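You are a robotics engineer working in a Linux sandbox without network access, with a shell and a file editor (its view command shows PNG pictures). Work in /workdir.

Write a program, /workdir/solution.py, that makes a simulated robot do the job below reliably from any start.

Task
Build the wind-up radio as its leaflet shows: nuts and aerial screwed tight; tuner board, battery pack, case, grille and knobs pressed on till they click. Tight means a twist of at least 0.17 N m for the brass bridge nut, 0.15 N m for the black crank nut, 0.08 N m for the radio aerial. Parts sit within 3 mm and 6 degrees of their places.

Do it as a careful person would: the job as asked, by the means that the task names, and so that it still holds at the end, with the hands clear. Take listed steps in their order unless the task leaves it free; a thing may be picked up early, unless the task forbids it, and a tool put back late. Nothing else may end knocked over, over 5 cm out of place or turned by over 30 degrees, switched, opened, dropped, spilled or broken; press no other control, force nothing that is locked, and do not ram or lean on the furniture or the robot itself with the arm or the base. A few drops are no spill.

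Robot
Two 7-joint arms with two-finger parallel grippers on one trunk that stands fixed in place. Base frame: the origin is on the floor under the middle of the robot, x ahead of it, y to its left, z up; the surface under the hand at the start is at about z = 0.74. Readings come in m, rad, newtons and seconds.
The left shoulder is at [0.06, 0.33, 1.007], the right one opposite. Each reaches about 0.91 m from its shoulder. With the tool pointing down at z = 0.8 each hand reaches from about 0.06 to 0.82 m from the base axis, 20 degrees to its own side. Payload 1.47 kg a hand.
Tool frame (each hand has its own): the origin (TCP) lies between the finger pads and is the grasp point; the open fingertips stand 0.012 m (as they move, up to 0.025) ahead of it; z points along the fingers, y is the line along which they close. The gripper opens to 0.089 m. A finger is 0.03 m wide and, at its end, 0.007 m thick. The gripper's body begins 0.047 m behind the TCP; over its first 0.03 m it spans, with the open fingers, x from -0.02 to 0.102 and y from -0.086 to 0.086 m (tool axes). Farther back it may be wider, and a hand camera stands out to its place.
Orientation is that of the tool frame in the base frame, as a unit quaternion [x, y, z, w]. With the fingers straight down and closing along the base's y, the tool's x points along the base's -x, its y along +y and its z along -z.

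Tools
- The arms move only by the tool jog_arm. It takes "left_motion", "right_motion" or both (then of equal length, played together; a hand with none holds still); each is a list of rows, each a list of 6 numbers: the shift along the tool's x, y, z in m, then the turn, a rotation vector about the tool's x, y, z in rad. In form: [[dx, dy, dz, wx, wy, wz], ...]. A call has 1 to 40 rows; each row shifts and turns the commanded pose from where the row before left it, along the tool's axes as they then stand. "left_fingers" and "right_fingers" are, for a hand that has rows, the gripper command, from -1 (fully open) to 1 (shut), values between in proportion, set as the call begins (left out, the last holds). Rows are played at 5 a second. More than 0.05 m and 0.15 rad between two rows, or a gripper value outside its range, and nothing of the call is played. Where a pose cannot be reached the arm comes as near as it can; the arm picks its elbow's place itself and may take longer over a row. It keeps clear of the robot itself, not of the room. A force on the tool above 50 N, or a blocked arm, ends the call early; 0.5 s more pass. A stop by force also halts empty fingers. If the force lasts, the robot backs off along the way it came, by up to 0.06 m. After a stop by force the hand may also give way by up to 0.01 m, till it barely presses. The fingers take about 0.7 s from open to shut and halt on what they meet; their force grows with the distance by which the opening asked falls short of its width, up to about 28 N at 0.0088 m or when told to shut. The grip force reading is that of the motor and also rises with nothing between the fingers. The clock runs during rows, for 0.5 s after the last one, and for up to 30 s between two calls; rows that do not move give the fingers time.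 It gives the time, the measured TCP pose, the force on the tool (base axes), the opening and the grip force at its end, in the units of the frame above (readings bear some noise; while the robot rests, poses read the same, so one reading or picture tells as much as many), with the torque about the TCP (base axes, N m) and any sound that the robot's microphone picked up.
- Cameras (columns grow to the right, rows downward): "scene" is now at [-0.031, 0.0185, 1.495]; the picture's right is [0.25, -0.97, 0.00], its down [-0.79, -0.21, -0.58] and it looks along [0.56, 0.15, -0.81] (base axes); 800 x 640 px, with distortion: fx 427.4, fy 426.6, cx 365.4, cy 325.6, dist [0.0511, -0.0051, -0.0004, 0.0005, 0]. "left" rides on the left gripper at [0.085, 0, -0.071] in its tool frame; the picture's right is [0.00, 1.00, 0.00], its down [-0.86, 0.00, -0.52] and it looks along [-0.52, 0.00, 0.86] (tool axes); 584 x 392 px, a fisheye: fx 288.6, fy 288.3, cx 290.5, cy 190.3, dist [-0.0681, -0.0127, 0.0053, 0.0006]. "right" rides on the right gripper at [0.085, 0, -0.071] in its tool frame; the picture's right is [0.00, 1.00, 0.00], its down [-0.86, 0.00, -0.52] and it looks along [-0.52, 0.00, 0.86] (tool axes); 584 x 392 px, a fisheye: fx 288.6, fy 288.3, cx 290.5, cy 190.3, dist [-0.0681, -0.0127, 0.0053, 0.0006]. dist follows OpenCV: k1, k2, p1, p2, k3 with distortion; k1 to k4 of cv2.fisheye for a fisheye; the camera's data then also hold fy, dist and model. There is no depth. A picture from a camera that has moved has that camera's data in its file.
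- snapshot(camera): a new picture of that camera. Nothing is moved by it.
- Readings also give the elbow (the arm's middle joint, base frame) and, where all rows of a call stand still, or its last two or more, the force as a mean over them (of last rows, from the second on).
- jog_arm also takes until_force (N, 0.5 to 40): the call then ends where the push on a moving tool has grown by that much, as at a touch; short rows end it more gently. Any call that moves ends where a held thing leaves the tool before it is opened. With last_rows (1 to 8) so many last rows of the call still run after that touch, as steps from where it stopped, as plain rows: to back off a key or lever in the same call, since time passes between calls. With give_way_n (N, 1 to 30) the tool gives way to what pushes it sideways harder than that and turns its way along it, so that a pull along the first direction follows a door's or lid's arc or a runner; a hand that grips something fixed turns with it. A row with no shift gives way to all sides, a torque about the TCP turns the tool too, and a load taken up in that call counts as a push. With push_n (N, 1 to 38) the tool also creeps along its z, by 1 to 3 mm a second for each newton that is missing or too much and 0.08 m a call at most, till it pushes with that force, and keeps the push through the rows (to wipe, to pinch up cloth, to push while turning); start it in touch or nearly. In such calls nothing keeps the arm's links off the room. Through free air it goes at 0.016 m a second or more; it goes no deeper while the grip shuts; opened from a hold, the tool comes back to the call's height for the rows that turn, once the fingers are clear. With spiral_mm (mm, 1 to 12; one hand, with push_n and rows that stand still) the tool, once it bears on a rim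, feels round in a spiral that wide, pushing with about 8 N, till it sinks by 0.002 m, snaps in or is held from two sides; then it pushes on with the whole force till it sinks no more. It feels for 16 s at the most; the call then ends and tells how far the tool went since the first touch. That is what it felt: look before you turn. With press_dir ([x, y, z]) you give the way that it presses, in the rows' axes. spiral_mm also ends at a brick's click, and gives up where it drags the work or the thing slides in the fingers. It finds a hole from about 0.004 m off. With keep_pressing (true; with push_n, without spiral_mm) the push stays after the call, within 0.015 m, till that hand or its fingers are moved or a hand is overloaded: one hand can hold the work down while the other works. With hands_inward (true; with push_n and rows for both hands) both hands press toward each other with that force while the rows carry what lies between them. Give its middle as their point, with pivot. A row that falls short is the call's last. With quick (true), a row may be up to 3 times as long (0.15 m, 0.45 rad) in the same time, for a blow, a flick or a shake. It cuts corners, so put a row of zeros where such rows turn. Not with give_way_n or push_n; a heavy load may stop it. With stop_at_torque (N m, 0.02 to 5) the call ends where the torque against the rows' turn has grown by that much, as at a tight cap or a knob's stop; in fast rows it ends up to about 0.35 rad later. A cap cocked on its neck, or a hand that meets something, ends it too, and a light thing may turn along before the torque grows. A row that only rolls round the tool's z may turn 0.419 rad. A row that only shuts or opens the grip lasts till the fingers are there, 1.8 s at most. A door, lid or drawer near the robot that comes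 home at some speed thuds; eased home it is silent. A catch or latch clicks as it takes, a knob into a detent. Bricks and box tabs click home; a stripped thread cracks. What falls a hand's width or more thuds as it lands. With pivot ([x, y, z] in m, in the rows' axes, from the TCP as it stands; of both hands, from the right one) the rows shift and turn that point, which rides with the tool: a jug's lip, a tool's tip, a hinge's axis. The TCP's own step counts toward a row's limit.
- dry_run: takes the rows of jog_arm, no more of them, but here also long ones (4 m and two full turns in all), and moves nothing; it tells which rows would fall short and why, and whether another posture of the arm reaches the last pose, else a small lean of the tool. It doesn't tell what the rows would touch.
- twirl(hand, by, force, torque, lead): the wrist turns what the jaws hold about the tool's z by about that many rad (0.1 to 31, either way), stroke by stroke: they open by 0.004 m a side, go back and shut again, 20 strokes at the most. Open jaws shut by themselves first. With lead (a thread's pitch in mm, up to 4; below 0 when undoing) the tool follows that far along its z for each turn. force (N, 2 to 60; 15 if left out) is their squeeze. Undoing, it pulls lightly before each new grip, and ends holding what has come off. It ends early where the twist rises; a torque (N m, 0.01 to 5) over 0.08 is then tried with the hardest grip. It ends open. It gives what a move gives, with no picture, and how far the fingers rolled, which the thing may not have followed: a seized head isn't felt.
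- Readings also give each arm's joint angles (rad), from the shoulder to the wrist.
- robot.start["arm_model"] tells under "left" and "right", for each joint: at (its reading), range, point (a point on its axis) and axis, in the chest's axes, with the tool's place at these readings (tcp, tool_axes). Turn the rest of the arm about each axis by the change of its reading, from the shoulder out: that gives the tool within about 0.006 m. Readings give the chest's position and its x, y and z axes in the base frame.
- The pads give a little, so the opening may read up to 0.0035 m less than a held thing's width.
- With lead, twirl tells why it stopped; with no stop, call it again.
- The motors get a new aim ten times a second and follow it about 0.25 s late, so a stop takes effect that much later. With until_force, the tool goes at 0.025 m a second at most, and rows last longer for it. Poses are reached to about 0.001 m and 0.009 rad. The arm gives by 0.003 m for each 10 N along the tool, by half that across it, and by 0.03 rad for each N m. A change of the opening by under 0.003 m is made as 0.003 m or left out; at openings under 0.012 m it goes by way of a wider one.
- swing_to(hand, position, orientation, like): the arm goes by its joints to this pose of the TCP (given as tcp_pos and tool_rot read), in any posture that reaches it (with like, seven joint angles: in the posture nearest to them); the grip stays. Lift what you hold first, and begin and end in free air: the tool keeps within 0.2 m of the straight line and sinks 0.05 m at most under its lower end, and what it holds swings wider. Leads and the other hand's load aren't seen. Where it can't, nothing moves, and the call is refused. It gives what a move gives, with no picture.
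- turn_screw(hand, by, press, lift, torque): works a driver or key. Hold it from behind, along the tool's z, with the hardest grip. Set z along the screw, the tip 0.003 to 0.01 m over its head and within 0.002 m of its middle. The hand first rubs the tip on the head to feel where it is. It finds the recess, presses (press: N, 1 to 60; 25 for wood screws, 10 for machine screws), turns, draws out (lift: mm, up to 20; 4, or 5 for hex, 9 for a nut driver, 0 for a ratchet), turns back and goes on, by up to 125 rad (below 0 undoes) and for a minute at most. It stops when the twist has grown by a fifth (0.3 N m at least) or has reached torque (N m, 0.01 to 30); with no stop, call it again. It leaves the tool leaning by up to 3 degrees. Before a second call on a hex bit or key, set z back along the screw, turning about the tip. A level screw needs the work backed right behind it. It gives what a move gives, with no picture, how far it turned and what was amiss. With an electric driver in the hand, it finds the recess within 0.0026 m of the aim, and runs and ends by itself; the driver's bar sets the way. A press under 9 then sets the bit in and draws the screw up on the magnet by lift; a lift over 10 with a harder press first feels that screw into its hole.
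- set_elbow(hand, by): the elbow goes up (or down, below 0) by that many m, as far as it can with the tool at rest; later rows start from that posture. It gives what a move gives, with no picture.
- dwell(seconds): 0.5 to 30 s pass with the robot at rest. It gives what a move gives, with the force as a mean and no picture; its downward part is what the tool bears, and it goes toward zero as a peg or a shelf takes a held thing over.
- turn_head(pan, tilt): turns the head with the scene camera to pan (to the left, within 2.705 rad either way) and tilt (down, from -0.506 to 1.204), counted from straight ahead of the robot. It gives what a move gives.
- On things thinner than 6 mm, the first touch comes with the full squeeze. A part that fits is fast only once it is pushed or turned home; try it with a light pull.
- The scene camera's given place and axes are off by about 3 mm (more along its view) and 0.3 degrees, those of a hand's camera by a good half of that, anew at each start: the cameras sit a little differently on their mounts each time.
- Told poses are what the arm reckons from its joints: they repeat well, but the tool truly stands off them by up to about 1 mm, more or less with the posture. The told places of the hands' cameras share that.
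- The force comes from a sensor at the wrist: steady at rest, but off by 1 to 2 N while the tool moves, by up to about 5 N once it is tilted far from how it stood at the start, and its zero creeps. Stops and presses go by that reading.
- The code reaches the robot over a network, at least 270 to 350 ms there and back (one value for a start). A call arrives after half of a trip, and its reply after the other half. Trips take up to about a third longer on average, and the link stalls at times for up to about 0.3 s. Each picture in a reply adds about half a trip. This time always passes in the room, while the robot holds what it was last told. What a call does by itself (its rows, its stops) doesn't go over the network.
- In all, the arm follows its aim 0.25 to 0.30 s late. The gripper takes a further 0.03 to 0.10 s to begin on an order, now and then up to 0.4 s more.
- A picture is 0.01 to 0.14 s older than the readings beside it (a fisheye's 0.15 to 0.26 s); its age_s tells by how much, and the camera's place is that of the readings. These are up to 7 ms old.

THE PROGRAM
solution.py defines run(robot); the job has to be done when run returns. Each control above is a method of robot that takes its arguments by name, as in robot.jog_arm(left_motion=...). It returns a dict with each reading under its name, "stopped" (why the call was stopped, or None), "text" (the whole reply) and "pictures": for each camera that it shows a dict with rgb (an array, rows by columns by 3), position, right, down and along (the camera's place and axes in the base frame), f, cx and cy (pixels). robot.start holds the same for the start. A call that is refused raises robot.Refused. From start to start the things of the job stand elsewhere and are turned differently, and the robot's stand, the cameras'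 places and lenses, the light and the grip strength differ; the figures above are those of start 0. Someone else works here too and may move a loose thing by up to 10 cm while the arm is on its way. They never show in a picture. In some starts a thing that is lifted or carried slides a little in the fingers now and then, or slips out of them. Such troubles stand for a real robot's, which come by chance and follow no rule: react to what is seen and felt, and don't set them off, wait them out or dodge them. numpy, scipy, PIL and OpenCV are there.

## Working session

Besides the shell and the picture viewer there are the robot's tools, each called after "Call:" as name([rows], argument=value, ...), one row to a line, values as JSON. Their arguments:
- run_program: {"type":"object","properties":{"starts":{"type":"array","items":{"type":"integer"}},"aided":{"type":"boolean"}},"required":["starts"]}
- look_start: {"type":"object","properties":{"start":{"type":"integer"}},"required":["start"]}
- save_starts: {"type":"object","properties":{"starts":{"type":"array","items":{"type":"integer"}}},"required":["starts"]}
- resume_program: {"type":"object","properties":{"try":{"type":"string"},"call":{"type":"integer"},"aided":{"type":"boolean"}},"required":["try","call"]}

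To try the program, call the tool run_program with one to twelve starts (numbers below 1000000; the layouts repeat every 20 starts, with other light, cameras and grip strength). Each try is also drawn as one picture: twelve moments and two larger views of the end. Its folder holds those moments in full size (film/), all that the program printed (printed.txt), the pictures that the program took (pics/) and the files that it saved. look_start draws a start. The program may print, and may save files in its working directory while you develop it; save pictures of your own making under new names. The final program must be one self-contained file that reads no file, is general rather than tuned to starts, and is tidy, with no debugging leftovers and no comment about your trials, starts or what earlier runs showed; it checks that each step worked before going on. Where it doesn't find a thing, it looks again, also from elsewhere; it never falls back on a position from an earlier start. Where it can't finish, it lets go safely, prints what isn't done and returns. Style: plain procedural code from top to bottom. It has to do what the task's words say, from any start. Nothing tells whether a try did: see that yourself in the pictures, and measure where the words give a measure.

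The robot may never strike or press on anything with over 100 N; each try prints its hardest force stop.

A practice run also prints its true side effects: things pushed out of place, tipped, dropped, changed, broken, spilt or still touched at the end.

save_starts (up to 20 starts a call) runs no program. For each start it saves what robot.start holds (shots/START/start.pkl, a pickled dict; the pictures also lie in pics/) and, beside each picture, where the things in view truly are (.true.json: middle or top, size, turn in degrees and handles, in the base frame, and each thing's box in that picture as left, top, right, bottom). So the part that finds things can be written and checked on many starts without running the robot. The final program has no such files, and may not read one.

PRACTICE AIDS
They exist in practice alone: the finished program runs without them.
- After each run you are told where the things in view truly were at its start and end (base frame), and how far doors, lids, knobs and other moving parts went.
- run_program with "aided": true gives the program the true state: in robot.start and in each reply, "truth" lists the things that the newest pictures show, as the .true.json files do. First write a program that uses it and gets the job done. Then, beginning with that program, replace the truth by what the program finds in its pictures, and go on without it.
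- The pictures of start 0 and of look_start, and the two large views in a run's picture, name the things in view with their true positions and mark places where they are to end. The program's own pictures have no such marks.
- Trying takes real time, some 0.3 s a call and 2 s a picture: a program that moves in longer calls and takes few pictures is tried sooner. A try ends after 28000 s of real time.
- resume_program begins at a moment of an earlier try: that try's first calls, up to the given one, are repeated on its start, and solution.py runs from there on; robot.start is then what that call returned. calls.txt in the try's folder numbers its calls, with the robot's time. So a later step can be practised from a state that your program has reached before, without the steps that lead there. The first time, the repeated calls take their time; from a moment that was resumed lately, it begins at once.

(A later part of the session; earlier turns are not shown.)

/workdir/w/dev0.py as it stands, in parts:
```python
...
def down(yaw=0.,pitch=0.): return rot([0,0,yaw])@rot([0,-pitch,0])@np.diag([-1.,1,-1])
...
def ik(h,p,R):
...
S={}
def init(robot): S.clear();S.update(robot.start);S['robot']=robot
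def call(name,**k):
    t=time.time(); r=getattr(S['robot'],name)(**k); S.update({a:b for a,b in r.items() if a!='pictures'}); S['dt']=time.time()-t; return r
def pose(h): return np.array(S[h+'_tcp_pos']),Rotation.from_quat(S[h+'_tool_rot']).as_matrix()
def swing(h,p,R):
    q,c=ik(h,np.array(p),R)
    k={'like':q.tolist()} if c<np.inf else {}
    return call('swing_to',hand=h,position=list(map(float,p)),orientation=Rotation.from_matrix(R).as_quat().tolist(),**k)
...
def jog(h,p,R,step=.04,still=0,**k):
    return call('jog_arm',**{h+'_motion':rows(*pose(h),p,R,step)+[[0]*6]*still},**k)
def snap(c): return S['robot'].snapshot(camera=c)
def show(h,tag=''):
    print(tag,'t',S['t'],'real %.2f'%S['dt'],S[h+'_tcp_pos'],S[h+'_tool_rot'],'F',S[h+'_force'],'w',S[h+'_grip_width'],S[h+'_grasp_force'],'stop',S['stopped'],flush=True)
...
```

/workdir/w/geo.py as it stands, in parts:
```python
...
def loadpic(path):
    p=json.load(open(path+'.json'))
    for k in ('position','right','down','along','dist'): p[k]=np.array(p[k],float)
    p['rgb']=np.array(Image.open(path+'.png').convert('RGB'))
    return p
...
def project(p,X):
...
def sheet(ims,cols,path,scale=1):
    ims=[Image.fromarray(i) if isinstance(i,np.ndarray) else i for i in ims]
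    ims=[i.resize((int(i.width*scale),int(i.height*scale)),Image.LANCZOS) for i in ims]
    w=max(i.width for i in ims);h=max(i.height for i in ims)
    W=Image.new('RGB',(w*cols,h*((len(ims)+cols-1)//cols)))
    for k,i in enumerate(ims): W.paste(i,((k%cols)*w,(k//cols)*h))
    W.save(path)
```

View /workdir/w/a.png

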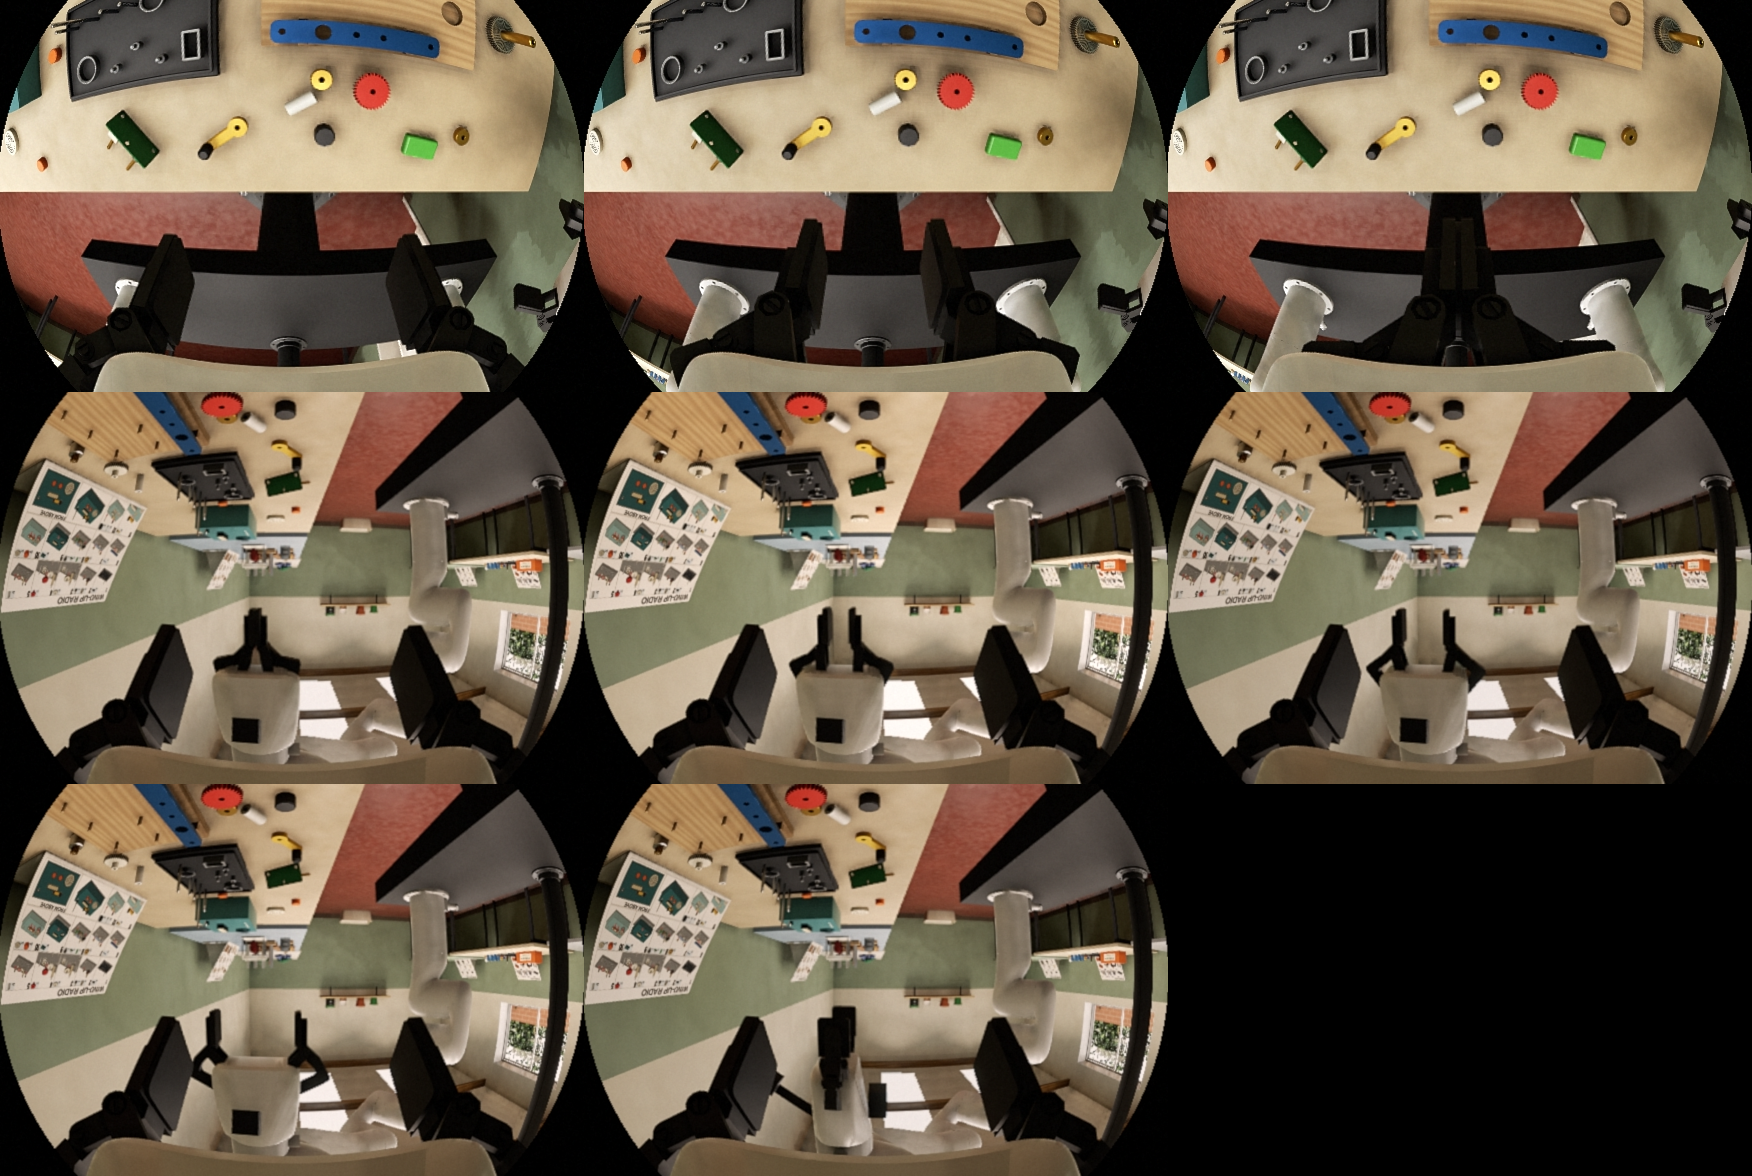

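```bash
cd /workdir/w; cat >> geo.py <<'EOF'
def planeview(p,o,ex,ey,rx,ry,res,grid=.01,gamma=1.,lab=1):
    """picture resampled on the plane o+a*ex+b*ey (a to the right, b upward), with a grid in mm"""
    a,b=np.meshgrid(np.arange(rx[0],rx[1],res),np.arange(ry[1],ry[0],-res))
    X=np.array(o)+a[...,None]*np.array(ex)+b[...,None]*np.array(ey)
    u=project(p,X).astype(np.float32); im=cv2.remap(p['rgb'],u[...,0],u[...,1],cv2.INTER_CUBIC)
    im=(255*(im/255.)**gamma).astype(np.uint8); ov=im.copy()
    if grid:
        for k in range(int(np.ceil(rx[0]/grid)),int(rx[1]/grid)+1):
            x=int(round((k*grid-rx[0])/res)); cv2.line(ov,(x,0),(x,im.shape[0]),(0,255,255),1)
            if k%lab==0: cv2.putText(im,'%d'%round(k*grid*1000),(x+2,12),0,.4,(255,255,0),1); cv2.putText(ov,'%d'%round(k*grid*1000),(x+2,12),0,.4,(255,255,0),1)
        for k in range(int(np.ceil(ry[0]/grid)),int(ry[1]/grid)+1):
            y=int(round((ry[1]-k*grid)/res)); cv2.line(ov,(0,y),(im.shape[1],y),(0,255,255),1)
            if k%lab==0: cv2.putText(im,'%d'%round(k*grid*1000),(2,y-2),0,.4,(255,255,0),1); cv2.putText(ov,'%d'%round(k*grid*1000),(2,y-2),0,.4,(255,255,0),1)
    return cv2.addWeighted(im,.72,ov,.28,0)
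EOF
python3 -c "
from geo import *
ims=[]
for n in (41,43,45,48,50):
    p=loadpic('../runs/003_start10/pics/%03d_right'%n)
    ims.append(planeview(p,[.4498,0.0004,1.0002],[1,0,0],[0,0,1],(-.11,.11),(-.04,.19),.0004,gamma=.6,lab=2))
sheet(ims,3,'a.png')
"
```

```text
(no output)
```

View /workdir/w/a.png

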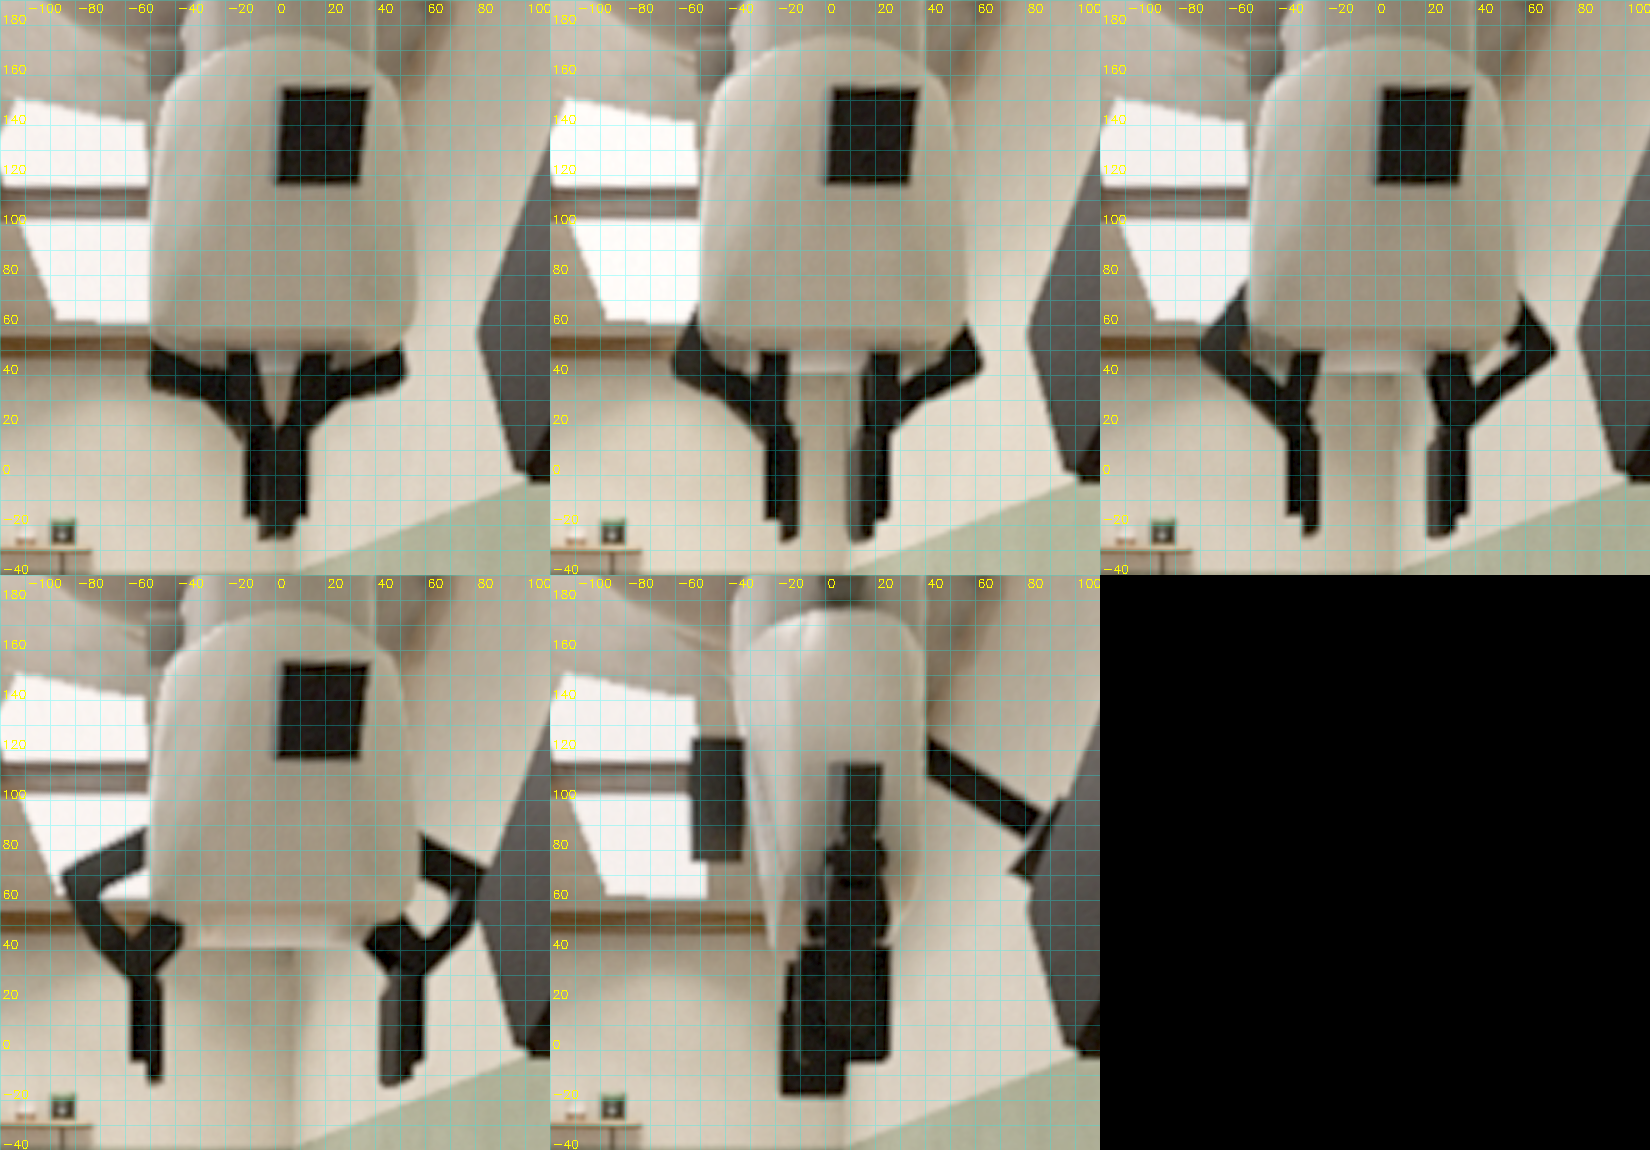

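```bash
cd /workdir/w; cat > ../solution.py <<'EOF'
import sys,os; sys.path.insert(0,'/workdir/w')
from dev0 import *
import geo
def tip(w): return .025-.013*((w-.012)/.077)**2
def grip(h,w): call('jog_arm',**{h+'_motion':[[0]*6],h+'_fingers':float(np.clip(1-2*w/.0888,-1,1))})
PARK={'left':([.3,.45,1.05],down(np.pi/2)),'right':([.3,-.45,1.05],down(-np.pi/2))}
def run(robot):
    init(robot); st=int(os.getcwd().split('start')[-1]); sys.stdout=open('log.txt','w')
    T={t['name']:t for t in json.load(open(f'/workdir/shots/{st%20}/pics/000_scene.true.json'))['things']}
    shots=[]
    def shot(c,name,tag,h=None):
        p=snap(c)['pictures'][c]; shots.append(dict(name=name,tag=tag,pic=p,tool=pose(h or c),w=S[(h or c)+'_grip_width'])); pickle.dump(shots,open('shots.pkl','wb'))
    for h in PARK: swing(h,*PARK[h])
    call('turn_head',pan=0.1,tilt=.95); shot('scene','all','', 'left')
    J=[]
    def add(n,w,z,yaw=None):
        t=T[n]; J.append((n,t['centre'][:2],w,t['foot_top_z'][0]+z,yaw))
    if st%20==9:
        add('spring drum',.012,.06); add('cream gear',.043,.012); add('red gear',.038,.022); add('small dynamo',.028,.012); add('small loudspeaker',.055,.03)
        J+=[('knob',[.396,.504],.024,.745,None),('black nut',[.272,-.03],.024,.745,None)]
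        add('speaker grille',.058,.004)
    else:
        add('white spacer',.015,.022); add('brass bridge nut',.023,.005,0.); add('yellow crank',.012,.002,np.radians(11)); add('green battery pack',.029,.003,np.radians(80))
        add('tuner board',.038,.002,np.radians(-95))
    for n,c,w,z,yaw in J:
      try:
        h='left' if c[1]>0 else 'right'; v='right' if h=='left' else 'left'; sg=1 if h=='left' else -1
        yaws=[yaw,yaw+np.pi] if yaw is not None else [np.pi/2*sg]
        zz=z+tip(w); yaw=min(yaws,key=lambda y:ik(h,np.array([*c,zz]),down(y))[1]); R=down(yaw)
        swing(h,[*c,.93],R); grip(h,min(w+.025,.088)); jog(h,[*c,zz+.06],R); shot(h,n,'above')
        jog(h,[*c,zz],R,step=.02); shot(h,n,'at'); grip(h,0); show(h,n); jog(h,[*c,.95],R); show(h,'lifted'); shot(h,n,'held')
        R1=down(-sg*np.pi/2); P=np.array([.42,0,1.05]); swing(h,P,R1)
        Rv=down(sg*np.pi/2,np.radians(80)); look=P+[0,0,-tip(w)]
        swing(v,look-Rv@[.062,0,.07],Rv); jog(v,look-Rv@[.062,0,.012],Rv); show(v,'viewer'); shot(v,n,'side',h)
        R2=down(-sg*np.pi/2,np.radians(55)); jog(h,look-R2@[0,0,tip(w)+.005],R2); shot(v,n,'below',h)
        jog(v,look-Rv@[.062,0,.1],Rv); swing(v,*PARK[v])
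        swing(h,[*c,.93],R); jog(h,[*c,zz+.001],R,step=.03); grip(h,min(w+.025,.088)); jog(h,[*c,.95],R); swing(h,*PARK[h])
      except robot.Refused as e:
        print('refused',n,e); return
    if st%20==6:
        for n in ('radio chassis','teal radio case','blue gear bridge'):
            c=np.array(T[n]['centre']); h='left' if c[1]>0 else 'right'
            for yaw in np.arange(0,360,60):
              for pitch,d in ((-.3,.04),(.45,.0)):
                R=down(np.radians(yaw),pitch); p=np.array([*c[:2],.76])-R@[.03,0,.15]; p[2]=max(p[2],.9)
                if ik(h,p,R)[1]<3:
                    try: swing(h,p,R); shot(h,n,'around')
                    except robot.Refused as e: print(e)
            swing(h,*PARK[h])
EOF
```

```text
(no output)
```

Call:
run_program(starts=[6,26,9,29])

```text
start 6: the program ran to its end; ended at 369 s after 189 calls; force stops 2, the hardest at 50 N; side effects: none; picture: runs/004_start6/film.png
truly, at the start (base frame, m): radio chassis middle [0.513, 0.057, 0.796], turned 38.0 degrees; spring drum middle [0.581, -0.211, 0.794], turned 76.0 degrees; cream gear middle [0.332, -0.264, 0.757], turned -4.0 degrees; red gear middle [0.39, -0.139, 0.755], turned -86.0 degrees; small dynamo middle [0.387, -0.298, 0.756], turned -139.0 degrees; white spacer middle [0.32, -0.186, 0.757], turned -54.0 degrees; white spacer middle [0.269, -0.078, 0.757], turned -144.0 degrees; blue gear bridge middle [0.442, -0.226, 0.769], turned -90.0 degrees; small loudspeaker middle [0.58, -0.46, 0.764], turned 110.0 degrees; yellow crank middle [0.303, 0.25, 0.755], turned 11.0 degrees; brass bridge nut middle [0.365, -0.153, 0.747], turned -93.0 degrees; brass bridge nut middle [0.339, -0.088, 0.747], turned -22.0 degrees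; tuner board middle [0.313, 0.099, 0.771], turned -95.0 degrees; green battery pack middle [0.306, -0.024, 0.747], turned 80.0 degrees; teal radio case middle [0.544, 0.324, 0.779], turned 3.0 degrees; speaker grille middle [0.323, 0.476, 0.747], turned 71.0 degrees
truly, at the end (base frame, m): radio chassis middle [0.513, 0.057, 0.796], turned 38.0 degrees; spring drum middle [0.581, -0.211, 0.794], turned 76.0 degrees; cream gear middle [0.332, -0.264, 0.757], turned -4.0 degrees; red gear middle [0.39, -0.139, 0.755], turned -86.0 degrees; small dynamo middle [0.387, -0.298, 0.756], turned -139.0 degrees; white spacer middle [0.32, -0.186, 0.757], turned -54.0 degrees; white spacer middle [0.27, -0.078, 0.757], turned -139.0 degrees; blue gear bridge middle [0.442, -0.226, 0.769], turned -90.0 degrees; small loudspeaker middle [0.58, -0.46, 0.764], turned 110.0 degrees; yellow crank middle [0.301, 0.25, 0.755], turned 11.0 degrees; brass bridge nut middle [0.365, -0.153, 0.747], turned -93.0 degrees; brass bridge nut middle [0.338, -0.088, 0.747], turned -21.0 degrees; tuner board middle [0.308, 0.099, 0.771], turned -94.0 degrees; green battery pack middle [0.307, -0.024, 0.747], turned 80.0 degrees; teal radio case middle [0.544, 0.324, 0.779], turned 3.0 degrees; speaker grille middle [0.323, 0.476, 0.747], turned 71.0 degrees

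start 26: the program ran to its end; ended at 348 s after 189 calls; force stops 0; side effects: none; picture: runs/004_start26/film.png
truly, at the start (base frame, m): radio chassis middle [0.513, 0.057, 0.796], turned 38.0 degrees; spring drum middle [0.581, -0.211, 0.794], turned 76.0 degrees; cream gear middle [0.332, -0.264, 0.757], turned -4.0 degrees; red gear middle [0.39, -0.139, 0.755], turned -86.0 degrees; small dynamo middle [0.387, -0.298, 0.756], turned -139.0 degrees; white spacer middle [0.32, -0.186, 0.757], turned -54.0 degrees; white spacer middle [0.269, -0.078, 0.757], turned -144.0 degrees; blue gear bridge middle [0.442, -0.226, 0.769], turned -90.0 degrees; small loudspeaker middle [0.58, -0.46, 0.764], turned 110.0 degrees; yellow crank middle [0.303, 0.25, 0.755], turned 11.0 degrees; brass bridge nut middle [0.365, -0.153, 0.747], turned -93.0 degrees; brass bridge nut middle [0.339, -0.088, 0.747], turned -22.0 degrees; tuner board middle [0.313, 0.099, 0.771], turned -95.0 degrees; green battery pack middle [0.306, -0.024, 0.747], turned 80.0 degrees; teal radio case middle [0.544, 0.324, 0.779], turned 3.0 degrees; speaker grille middle [0.323, 0.476, 0.747], turned 71.0 degrees
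truly, at the end (base frame, m): radio chassis middle [0.513, 0.057, 0.796], turned 38.0 degrees; spring drum middle [0.581, -0.211, 0.794], turned 76.0 degrees; cream gear middle [0.332, -0.264, 0.757], turned -4.0 degrees; red gear middle [0.39, -0.139, 0.755], turned -86.0 degrees; small dynamo middle [0.387, -0.298, 0.756], turned -139.0 degrees; white spacer middle [0.32, -0.186, 0.757], turned -54.0 degrees; white spacer middle [0.269, -0.079, 0.757], turned -140.0 degrees; blue gear bridge middle [0.442, -0.226, 0.769], turned -90.0 degrees; small loudspeaker middle [0.58, -0.46, 0.764], turned 110.0 degrees; yellow crank middle [0.301, 0.25, 0.755], turned 12.0 degrees; brass bridge nut middle [0.365, -0.153, 0.747], turned -93.0 degrees; brass bridge nut middle [0.339, -0.089, 0.747], turned -21.0 degrees; tuner board middle [0.313, 0.099, 0.771], turned -95.0 degrees; green battery pack middle [0.305, -0.025, 0.747], turned 80.0 degrees; teal radio case middle [0.544, 0.324, 0.779], turned 3.0 degrees; speaker grille middle [0.323, 0.476, 0.747], turned 71.0 degrees

start 9: the program ran to its end; ended at 370 s after 180 calls; force stops 0; side effects: none; picture: runs/004_start9/film.png
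truly, at the start (base frame, m): radio chassis middle [0.446, 0.121, 0.796], turned -90.0 degrees; spring drum middle [0.595, -0.029, 0.78], turned -115.0 degrees; cream gear middle [0.621, 0.072, 0.757], turned -2.0 degrees; red gear middle [0.307, -0.166, 0.757], turned 157.0 degrees; small dynamo middle [0.661, -0.289, 0.756], turned 173.0 degrees; white spacer middle [0.554, 0.168, 0.757], turned -27.0 degrees; white spacer middle [0.29, 0.075, 0.757], turned -57.0 degrees; blue gear bridge middle [0.442, -0.176, 0.769], turned -90.0 degrees; small loudspeaker middle [0.689, -0.203, 0.764], turned -38.0 degrees; yellow crank middle [0.289, -0.295, 0.755], turned -46.0 degrees; brass bridge nut middle [0.373, -0.276, 0.747], turned -11.0 degrees; brass bridge nut middle [0.327, -0.061, 0.747], turned 96.0 degrees; tuner board middle [0.351, 0.309, 0.749], turned 82.0 degrees; green battery pack middle [0.315, 0.129, 0.747], turned -92.0 degrees; teal radio case middle [0.534, 0.387, 0.779], turned -92.0 degrees; speaker grille middle [0.298, 0.442, 0.747], turned 104.0 degrees
truly, at the end (base frame, m): radio chassis middle [0.446, 0.121, 0.796], turned -90.0 degrees; spring drum middle [0.595, -0.028, 0.78], turned -121.0 degrees; cream gear middle [0.62, 0.073, 0.757], turned -1.0 degrees; red gear middle [0.306, -0.165, 0.757], turned 146.0 degrees; small dynamo middle [0.662, -0.29, 0.756], turned 172.0 degrees; white spacer middle [0.554, 0.168, 0.757], turned -27.0 degrees; white spacer middle [0.29, 0.075, 0.757], turned -57.0 degrees; blue gear bridge middle [0.442, -0.176, 0.769], turned -90.0 degrees; small loudspeaker middle [0.717, -0.171, 0.762], turned -34.0 degrees; yellow crank middle [0.289, -0.295, 0.755], turned -46.0 degrees; brass bridge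 nut middle [0.373, -0.276, 0.747], turned -11.0 degrees; brass bridge nut middle [0.327, -0.061, 0.747], turned 96.0 degrees; tuner board middle [0.351, 0.309, 0.749], turned 82.0 degrees; green battery pack middle [0.315, 0.129, 0.747], turned -92.0 degrees; teal radio case middle [0.534, 0.387, 0.779], turned -92.0 degrees; speaker grille middle [0.298, 0.441, 0.747], turned 105.0 degrees

start 29: the program ran to its end; ended at 230 s after 110 calls; force stops 0; side effects: wr speaker is still touched; picture: runs/004_start29/film.png
truly, at the start (base frame, m): radio chassis middle [0.446, 0.121, 0.796], turned -90.0 degrees; spring drum middle [0.595, -0.029, 0.78], turned -115.0 degrees; cream gear middle [0.621, 0.072, 0.757], turned -2.0 degrees; red gear middle [0.307, -0.166, 0.757], turned 157.0 degrees; small dynamo middle [0.661, -0.289, 0.756], turned 173.0 degrees; white spacer middle [0.554, 0.168, 0.757], turned -27.0 degrees; white spacer middle [0.29, 0.075, 0.757], turned -57.0 degrees; blue gear bridge middle [0.442, -0.176, 0.769], turned -90.0 degrees; small loudspeaker middle [0.689, -0.203, 0.764], turned -38.0 degrees; yellow crank middle [0.289, -0.295, 0.755], turned -46.0 degrees; brass bridge nut middle [0.373, -0.276, 0.747], turned -11.0 degrees; brass bridge nut middle [0.327, -0.061, 0.747], turned 96.0 degrees; tuner board middle [0.351, 0.309, 0.749], turned 82.0 degrees; green battery pack middle [0.315, 0.129, 0.747], turned -92.0 degrees; teal radio case middle [0.534, 0.387, 0.779], turned -92.0 degrees; speaker grille middle [0.298, 0.442, 0.747], turned 104.0 degrees
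truly, at the end (base frame, m): radio chassis middle [0.446, 0.121, 0.796], turned -90.0 degrees; spring drum middle [0.596, -0.029, 0.78], turned -115.0 degrees; cream gear middle [0.62, 0.072, 0.757], turned 0.0 degrees; red gear middle [0.307, -0.166, 0.757], turned 156.0 degrees; small dynamo middle [0.662, -0.289, 0.756], turned 171.0 degrees; white spacer middle [0.554, 0.168, 0.757], turned -27.0 degrees; white spacer middle [0.29, 0.075, 0.757], turned -57.0 degrees; blue gear bridge middle [0.442, -0.176, 0.769], turned -90.0 degrees; small loudspeaker middle [0.412, 0.017, 1.032], turned 155.0 degrees; yellow crank middle [0.289, -0.295, 0.755], turned -46.0 degrees; brass bridge nut middle [0.373, -0.276, 0.747], turned -11.0 degrees; brass bridge nut middle [0.327, -0.061, 0.747], turned 96.0 degrees; tuner board middle [0.351, 0.309, 0.749], turned 82.0 degrees; green battery pack middle [0.315, 0.129, 0.747], turned -92.0 degrees; teal radio case middle [0.534, 0.387, 0.779], turned -92.0 degrees; speaker grille middle [0.298, 0.442, 0.747], turned 104.0 degrees
```

```bash
cd /workdir/w; for s in 6 9 29; do cut -c1-170 ../runs/004_start$s/log.txt | grep -v viewer; done; python3 -c "
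from geo import *
ims=[]
for s in (9,6):
    sh=pickle.load(open(f'../runs/004_start{s}/shots.pkl','rb'))
    for x in sh:
        if x['tag'] in('side','below'): ims.append(x['pic']['rgb'][::-1,::-1][100:,140:440].copy())
sheet(ims,6,'a.png')
"
```

```text
white spacer t 17.5 real 0.89 [0.269, -0.0781, 0.787] [0.707, 0.707, 0.0, 0.0] F [-0.1, 0.5, 0.5] w 0.0156 27.4 stop None
lifted t 19.4 real 1.41 [0.2688, -0.0788, 0.9495] [0.707, 0.707, 0.001, -0.002] F [0.0, 0.0, -0.4] w 0.0156 28.1 stop None
brass bridge nut t 63.5 real 1.25 [0.3398, -0.0878, 0.7699] [1.0, -0.002, 0.0, -0.001] F [-0.1, 0.0, 0.3] w 0.0248 28.0 stop None
lifted t 65.5 real 1.68 [0.3385, -0.0889, 0.9495] [1.0, 0.002, 0.003, -0.002] F [-0.2, 0.0, -0.1] w 0.0248 27.8 stop None
yellow crank t 109.0 real 1.30 [0.303, 0.25, 0.7667] [0.995, 0.096, 0.002, 0.003] F [0.4, 0.2, 0.2] w 0.014 28.2 stop None
lifted t 111.0 real 2.24 [0.3032, 0.2498, 0.9494] [0.995, 0.095, 0.002, 0.0] F [0.3, 0.4, -0.2] w 0.014 27.8 stop None
green battery pack t 153.8 real 1.28 [0.3062, -0.0234, 0.7667] [0.764, 0.645, 0.0, -0.001] F [-0.4, 0.0, 0.4] w 0.0288 27.8 stop None
lifted t 155.8 real 1.36 [0.306, -0.0247, 0.9504] [0.768, 0.641, 0.002, 0.002] F [0.0, -0.1, -0.7] w 0.0288 27.7 stop None
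tuner board t 198.6 real 1.58 [0.3152, 0.0978, 0.7689] [-0.677, 0.736, -0.005, -0.001] F [1.5, 0.4, 6.2] w 0.0268 28.1 stop None
lifted t 201.3 real 3.13 [0.3128, 0.0999, 0.9462] [-0.675, 0.737, 0.0, -0.002] F [0.0, 0.0, -0.6] w 0.02 27.5 stop None
spring drum t 18.8 real 0.83 [0.5951, -0.0293, 0.825] [0.707, 0.707, -0.003, 0.002] F [0.1, 0.2, 0.1] w 0.0159 27.9 stop None
lifted t 20.6 real 1.76 [0.5948, -0.0295, 0.9502] [0.707, 0.707, 0.0, 0.001] F [0.3, 0.2, -0.9] w 0.0159 27.7 stop None
cream gear t 64.5 real 1.50 [0.6205, 0.0718, 0.7746] [0.71, -0.705, 0.0, 0.001] F [0.1, 0.4, 0.2] w 0.0429 27.4 stop None
lifted t 66.3 real 2.16 [0.6208, 0.0725, 0.9494] [-0.707, 0.708, 0.001, 0.0] F [0.2, 0.4, -0.1] w 0.0429 27.9 stop None
red gear t 109.2 real 1.33 [0.3072, -0.1661, 0.7856] [0.709, 0.705, 0.0, 0.0] F [-0.2, 0.1, 0.0] w 0.0387 27.2 stop None
lifted t 111.1 real 1.82 [0.3066, -0.1668, 0.9499] [0.705, 0.709, 0.0, -0.001] F [0.5, 0.2, -0.6] w 0.0387 27.8 stop None
small dynamo t 153.9 real 1.72 [0.661, -0.2892, 0.7764] [0.705, 0.71, 0.0, -0.004] F [0.0, 0.2, 0.1] w 0.0276 27.8 stop None
lifted t 155.9 real 1.45 [0.6602, -0.2892, 0.9499] [0.708, 0.706, 0.002, -0.002] F [0.3, 0.0, -0.3] w 0.0276 27.4 stop None
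small loudspeaker t 200.3 real 1.73 [0.6883, -0.204, 0.7909] [0.706, 0.708, 0.001, -0.004] F [0.5, 0.4, 0.0] w 0.0555 27.4 stop None
lifted t 202.2 real 1.74 [0.689, -0.202, 0.95] [0.706, 0.708, -0.001, 0.001] F [0.5, 0.2, -0.2] w 0.0 22.4 stop stopped in row 4 (right hand): the held thing left the too
knob t 244.2 real 0.90 [0.3971, 0.5042, 0.7705] [-0.706, 0.708, -0.003, 0.001] F [0.0, 0.7, 0.7] w 0.0243 28.2 stop None
lifted t 246.2 real 2.15 [0.3956, 0.504, 0.95] [-0.706, 0.708, 0.002, -0.002] F [0.0, 0.7, 0.4] w 0.0249 27.8 stop None
black nut t 290.7 real 1.02 [0.2717, -0.0293, 0.7707] [0.707, 0.707, 0.0, 0.0] F [0.4, 0.3, 0.8] w 0.0249 28.2 stop None
lifted t 292.6 real 1.80 [0.2722, -0.0308, 0.9492] [0.707, 0.707, 0.0, 0.0] F [0.5, 0.2, 0.1] w 0.0249 28.0 stop None
speaker grille t 334.7 real 1.29 [0.2987, 0.442, 0.7647] [0.709, -0.705, 0.001, 0.0] F [0.2, 0.7, 0.3] w 0.0579 27.9 stop None
lifted t 336.6 real 1.59 [0.2974, 0.4414, 0.9509] [0.707, -0.707, 0.0, -0.002] F [0.1, 0.5, 0.7] w 0.0579 28.2 stop None
spring drum t 18.2 real 0.93 [0.5944, -0.0286, 0.8251] [0.707, 0.707, -0.002, -0.001] F [0.1, 0.2, 0.2] w 0.0161 27.9 stop None
lifted t 20.1 real 1.78 [0.5952, -0.0286, 0.9499] [0.707, 0.707, -0.001, 0.0] F [-0.1, 0.4, -1.1] w 0.0161 27.6 stop None
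cream gear t 64.5 real 1.48 [0.6204, 0.0726, 0.7745] [0.708, -0.706, 0.0, 0.001] F [0.0, 0.2, -0.9] w 0.0427 27.5 stop None
lifted t 66.6 real 2.29 [0.6214, 0.0711, 0.9508] [0.708, -0.706, 0.0, 0.001] F [0.2, -0.1, -0.1] w 0.0427 28.0 stop None
red gear t 110.5 real 1.58 [0.3073, -0.1658, 0.7855] [0.707, 0.707, 0.001, 0.0] F [-0.4, 0.3, -0.2] w 0.0389 28.2 stop None
lifted t 112.4 real 2.91 [0.307, -0.1659, 0.9494] [0.707, 0.707, -0.001, 0.001] F [-0.2, 0.5, 0.1] w 0.0389 27.6 stop None
small dynamo t 156.3 real 0.83 [0.6611, -0.2888, 0.7767] [0.705, 0.709, 0.002, -0.003] F [-0.3, 0.0, -0.2] w 0.0276 28.2 stop None
lifted t 158.3 real 1.60 [0.6604, -0.2887, 0.9501] [0.708, 0.706, -0.001, 0.001] F [-0.3, 0.0, -0.3] w 0.0276 27.3 stop None
small loudspeaker t 204.7 real 1.84 [0.6884, -0.2031, 0.7904] [0.71, 0.705, 0.0, 0.004] F [-0.3, 0.3, 0.2] w 0.0557 28.3 stop None
lifted t 207.2 real 2.28 [0.6893, -0.2033, 0.9486] [0.706, 0.708, -0.001, -0.002] F [-0.1, 0.1, -0.9] w 0.0557 28.2 stop None
refused small loudspeaker it found no way there; nothing moved
```

View /workdir/w/a.png

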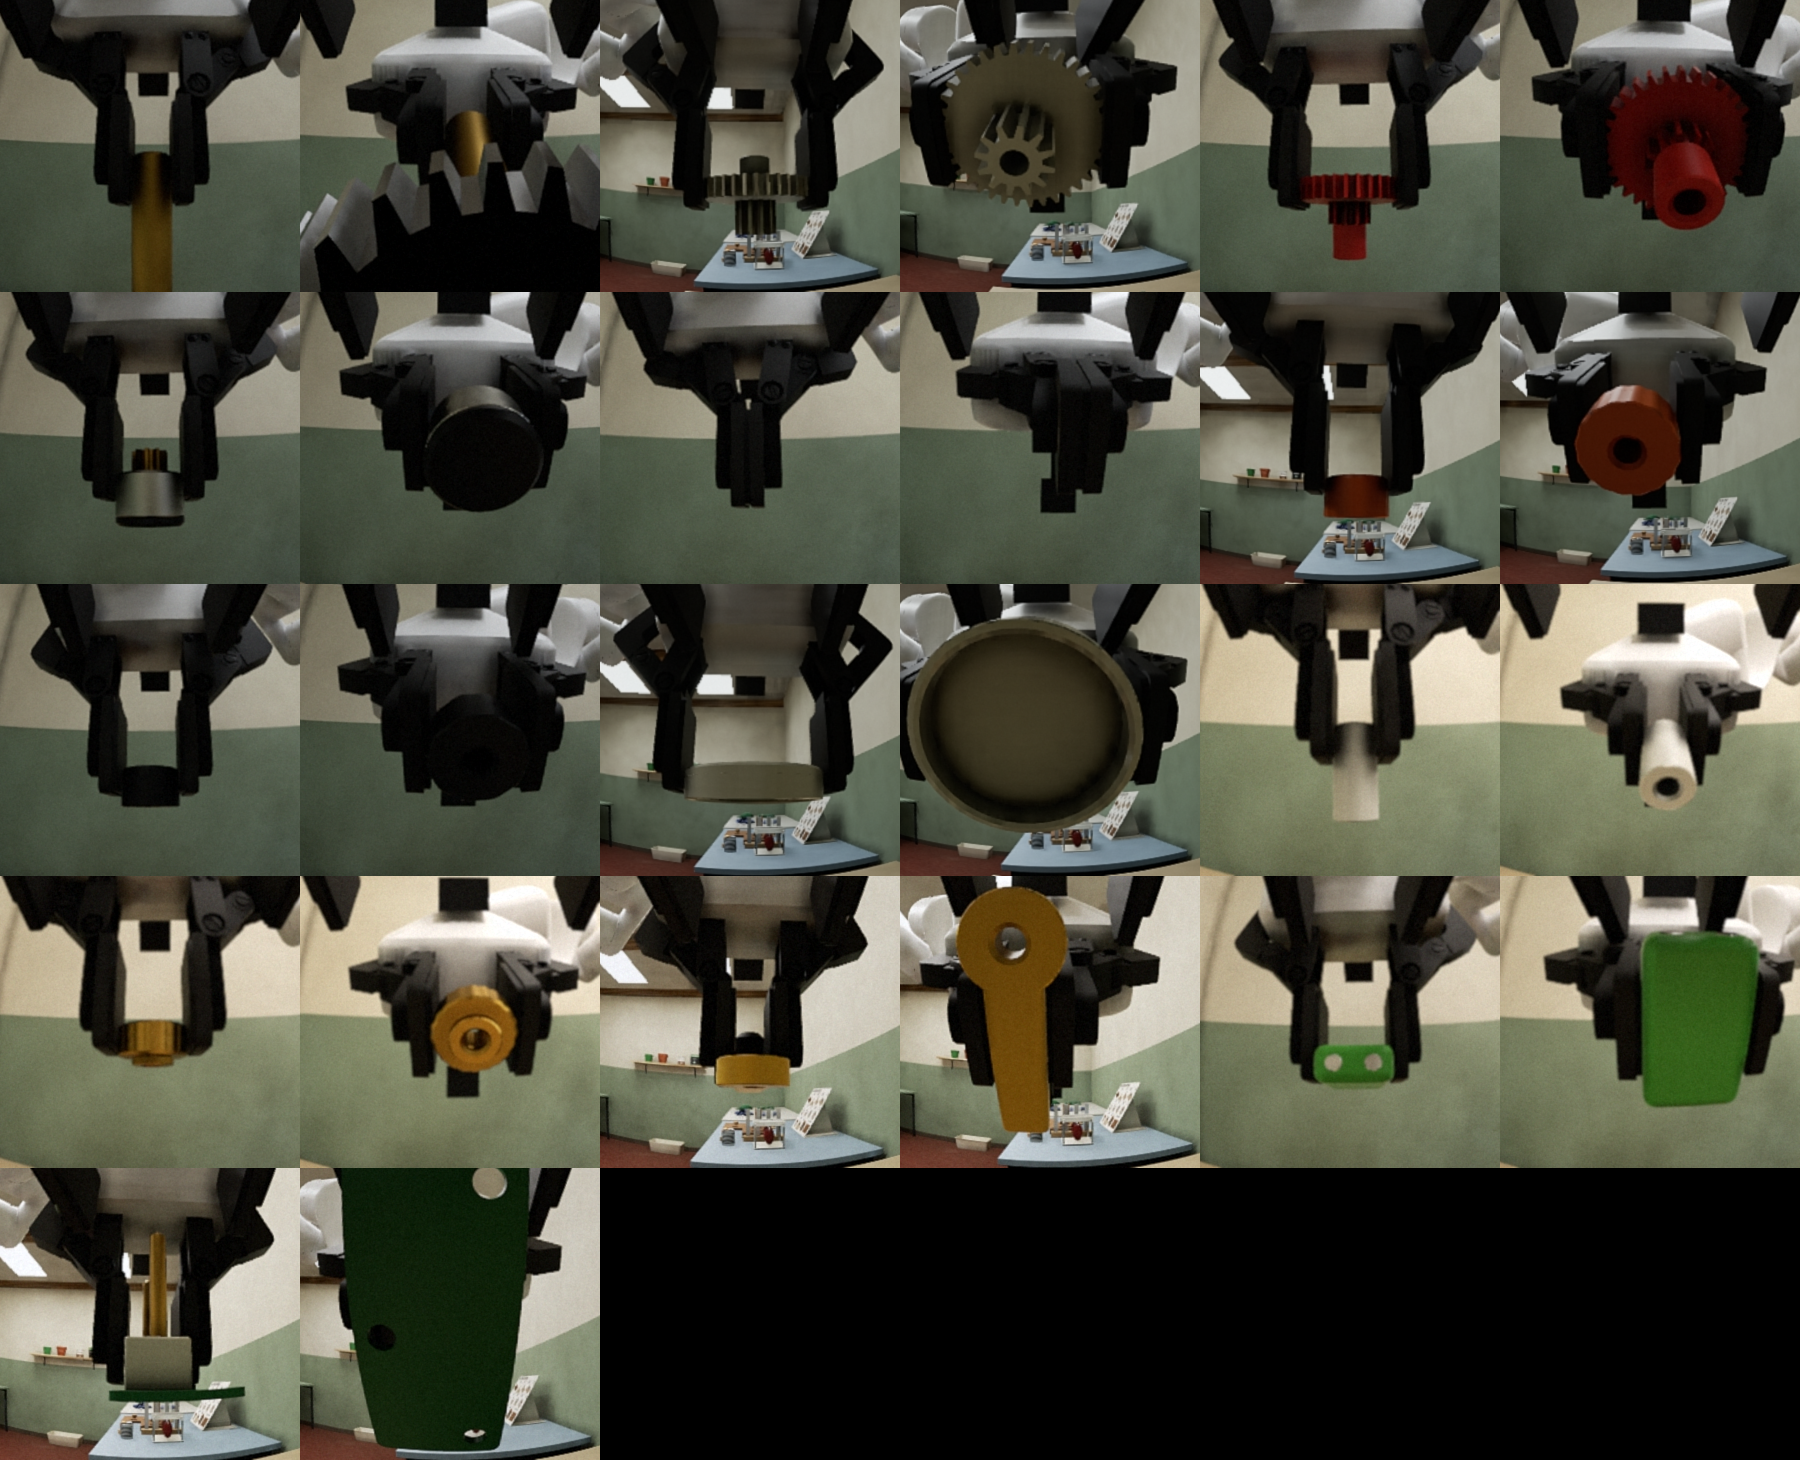

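```bash
cd /workdir/w; python3 -c "
from geo import *
ims=[]
for s in (9,29,6):
    sh=pickle.load(open(f'../runs/004_start{s}/shots.pkl','rb'))
    for x in sh:
        if x['tag']=='side' and (s!=29 or 'speaker' in x['name']) and x['w']>0.001 and x['name'] not in('spring drum','tuner board'):
            p,R=x['tool']; ims.append(planeview(x['pic'],p+[0,0,-.025],R[:,1],[0,0,1],(-.03,.03),(-.027,.027),.00013,grid=.005,gamma=.55,lab=2))
sheet(ims,4,'a.png')
ims=[]
for s in (9,26):
    sh=pickle.load(open(f'../runs/004_start{s}/shots.pkl','rb'))
    for x in sh:
        if x['tag']=='held' and x['w']>0.001: ims.append(x['pic']['rgb'][::-1,::-1][30:290,140:440].copy())
sheet(ims,6,'b.png')
"
```

```text
(no output)
```

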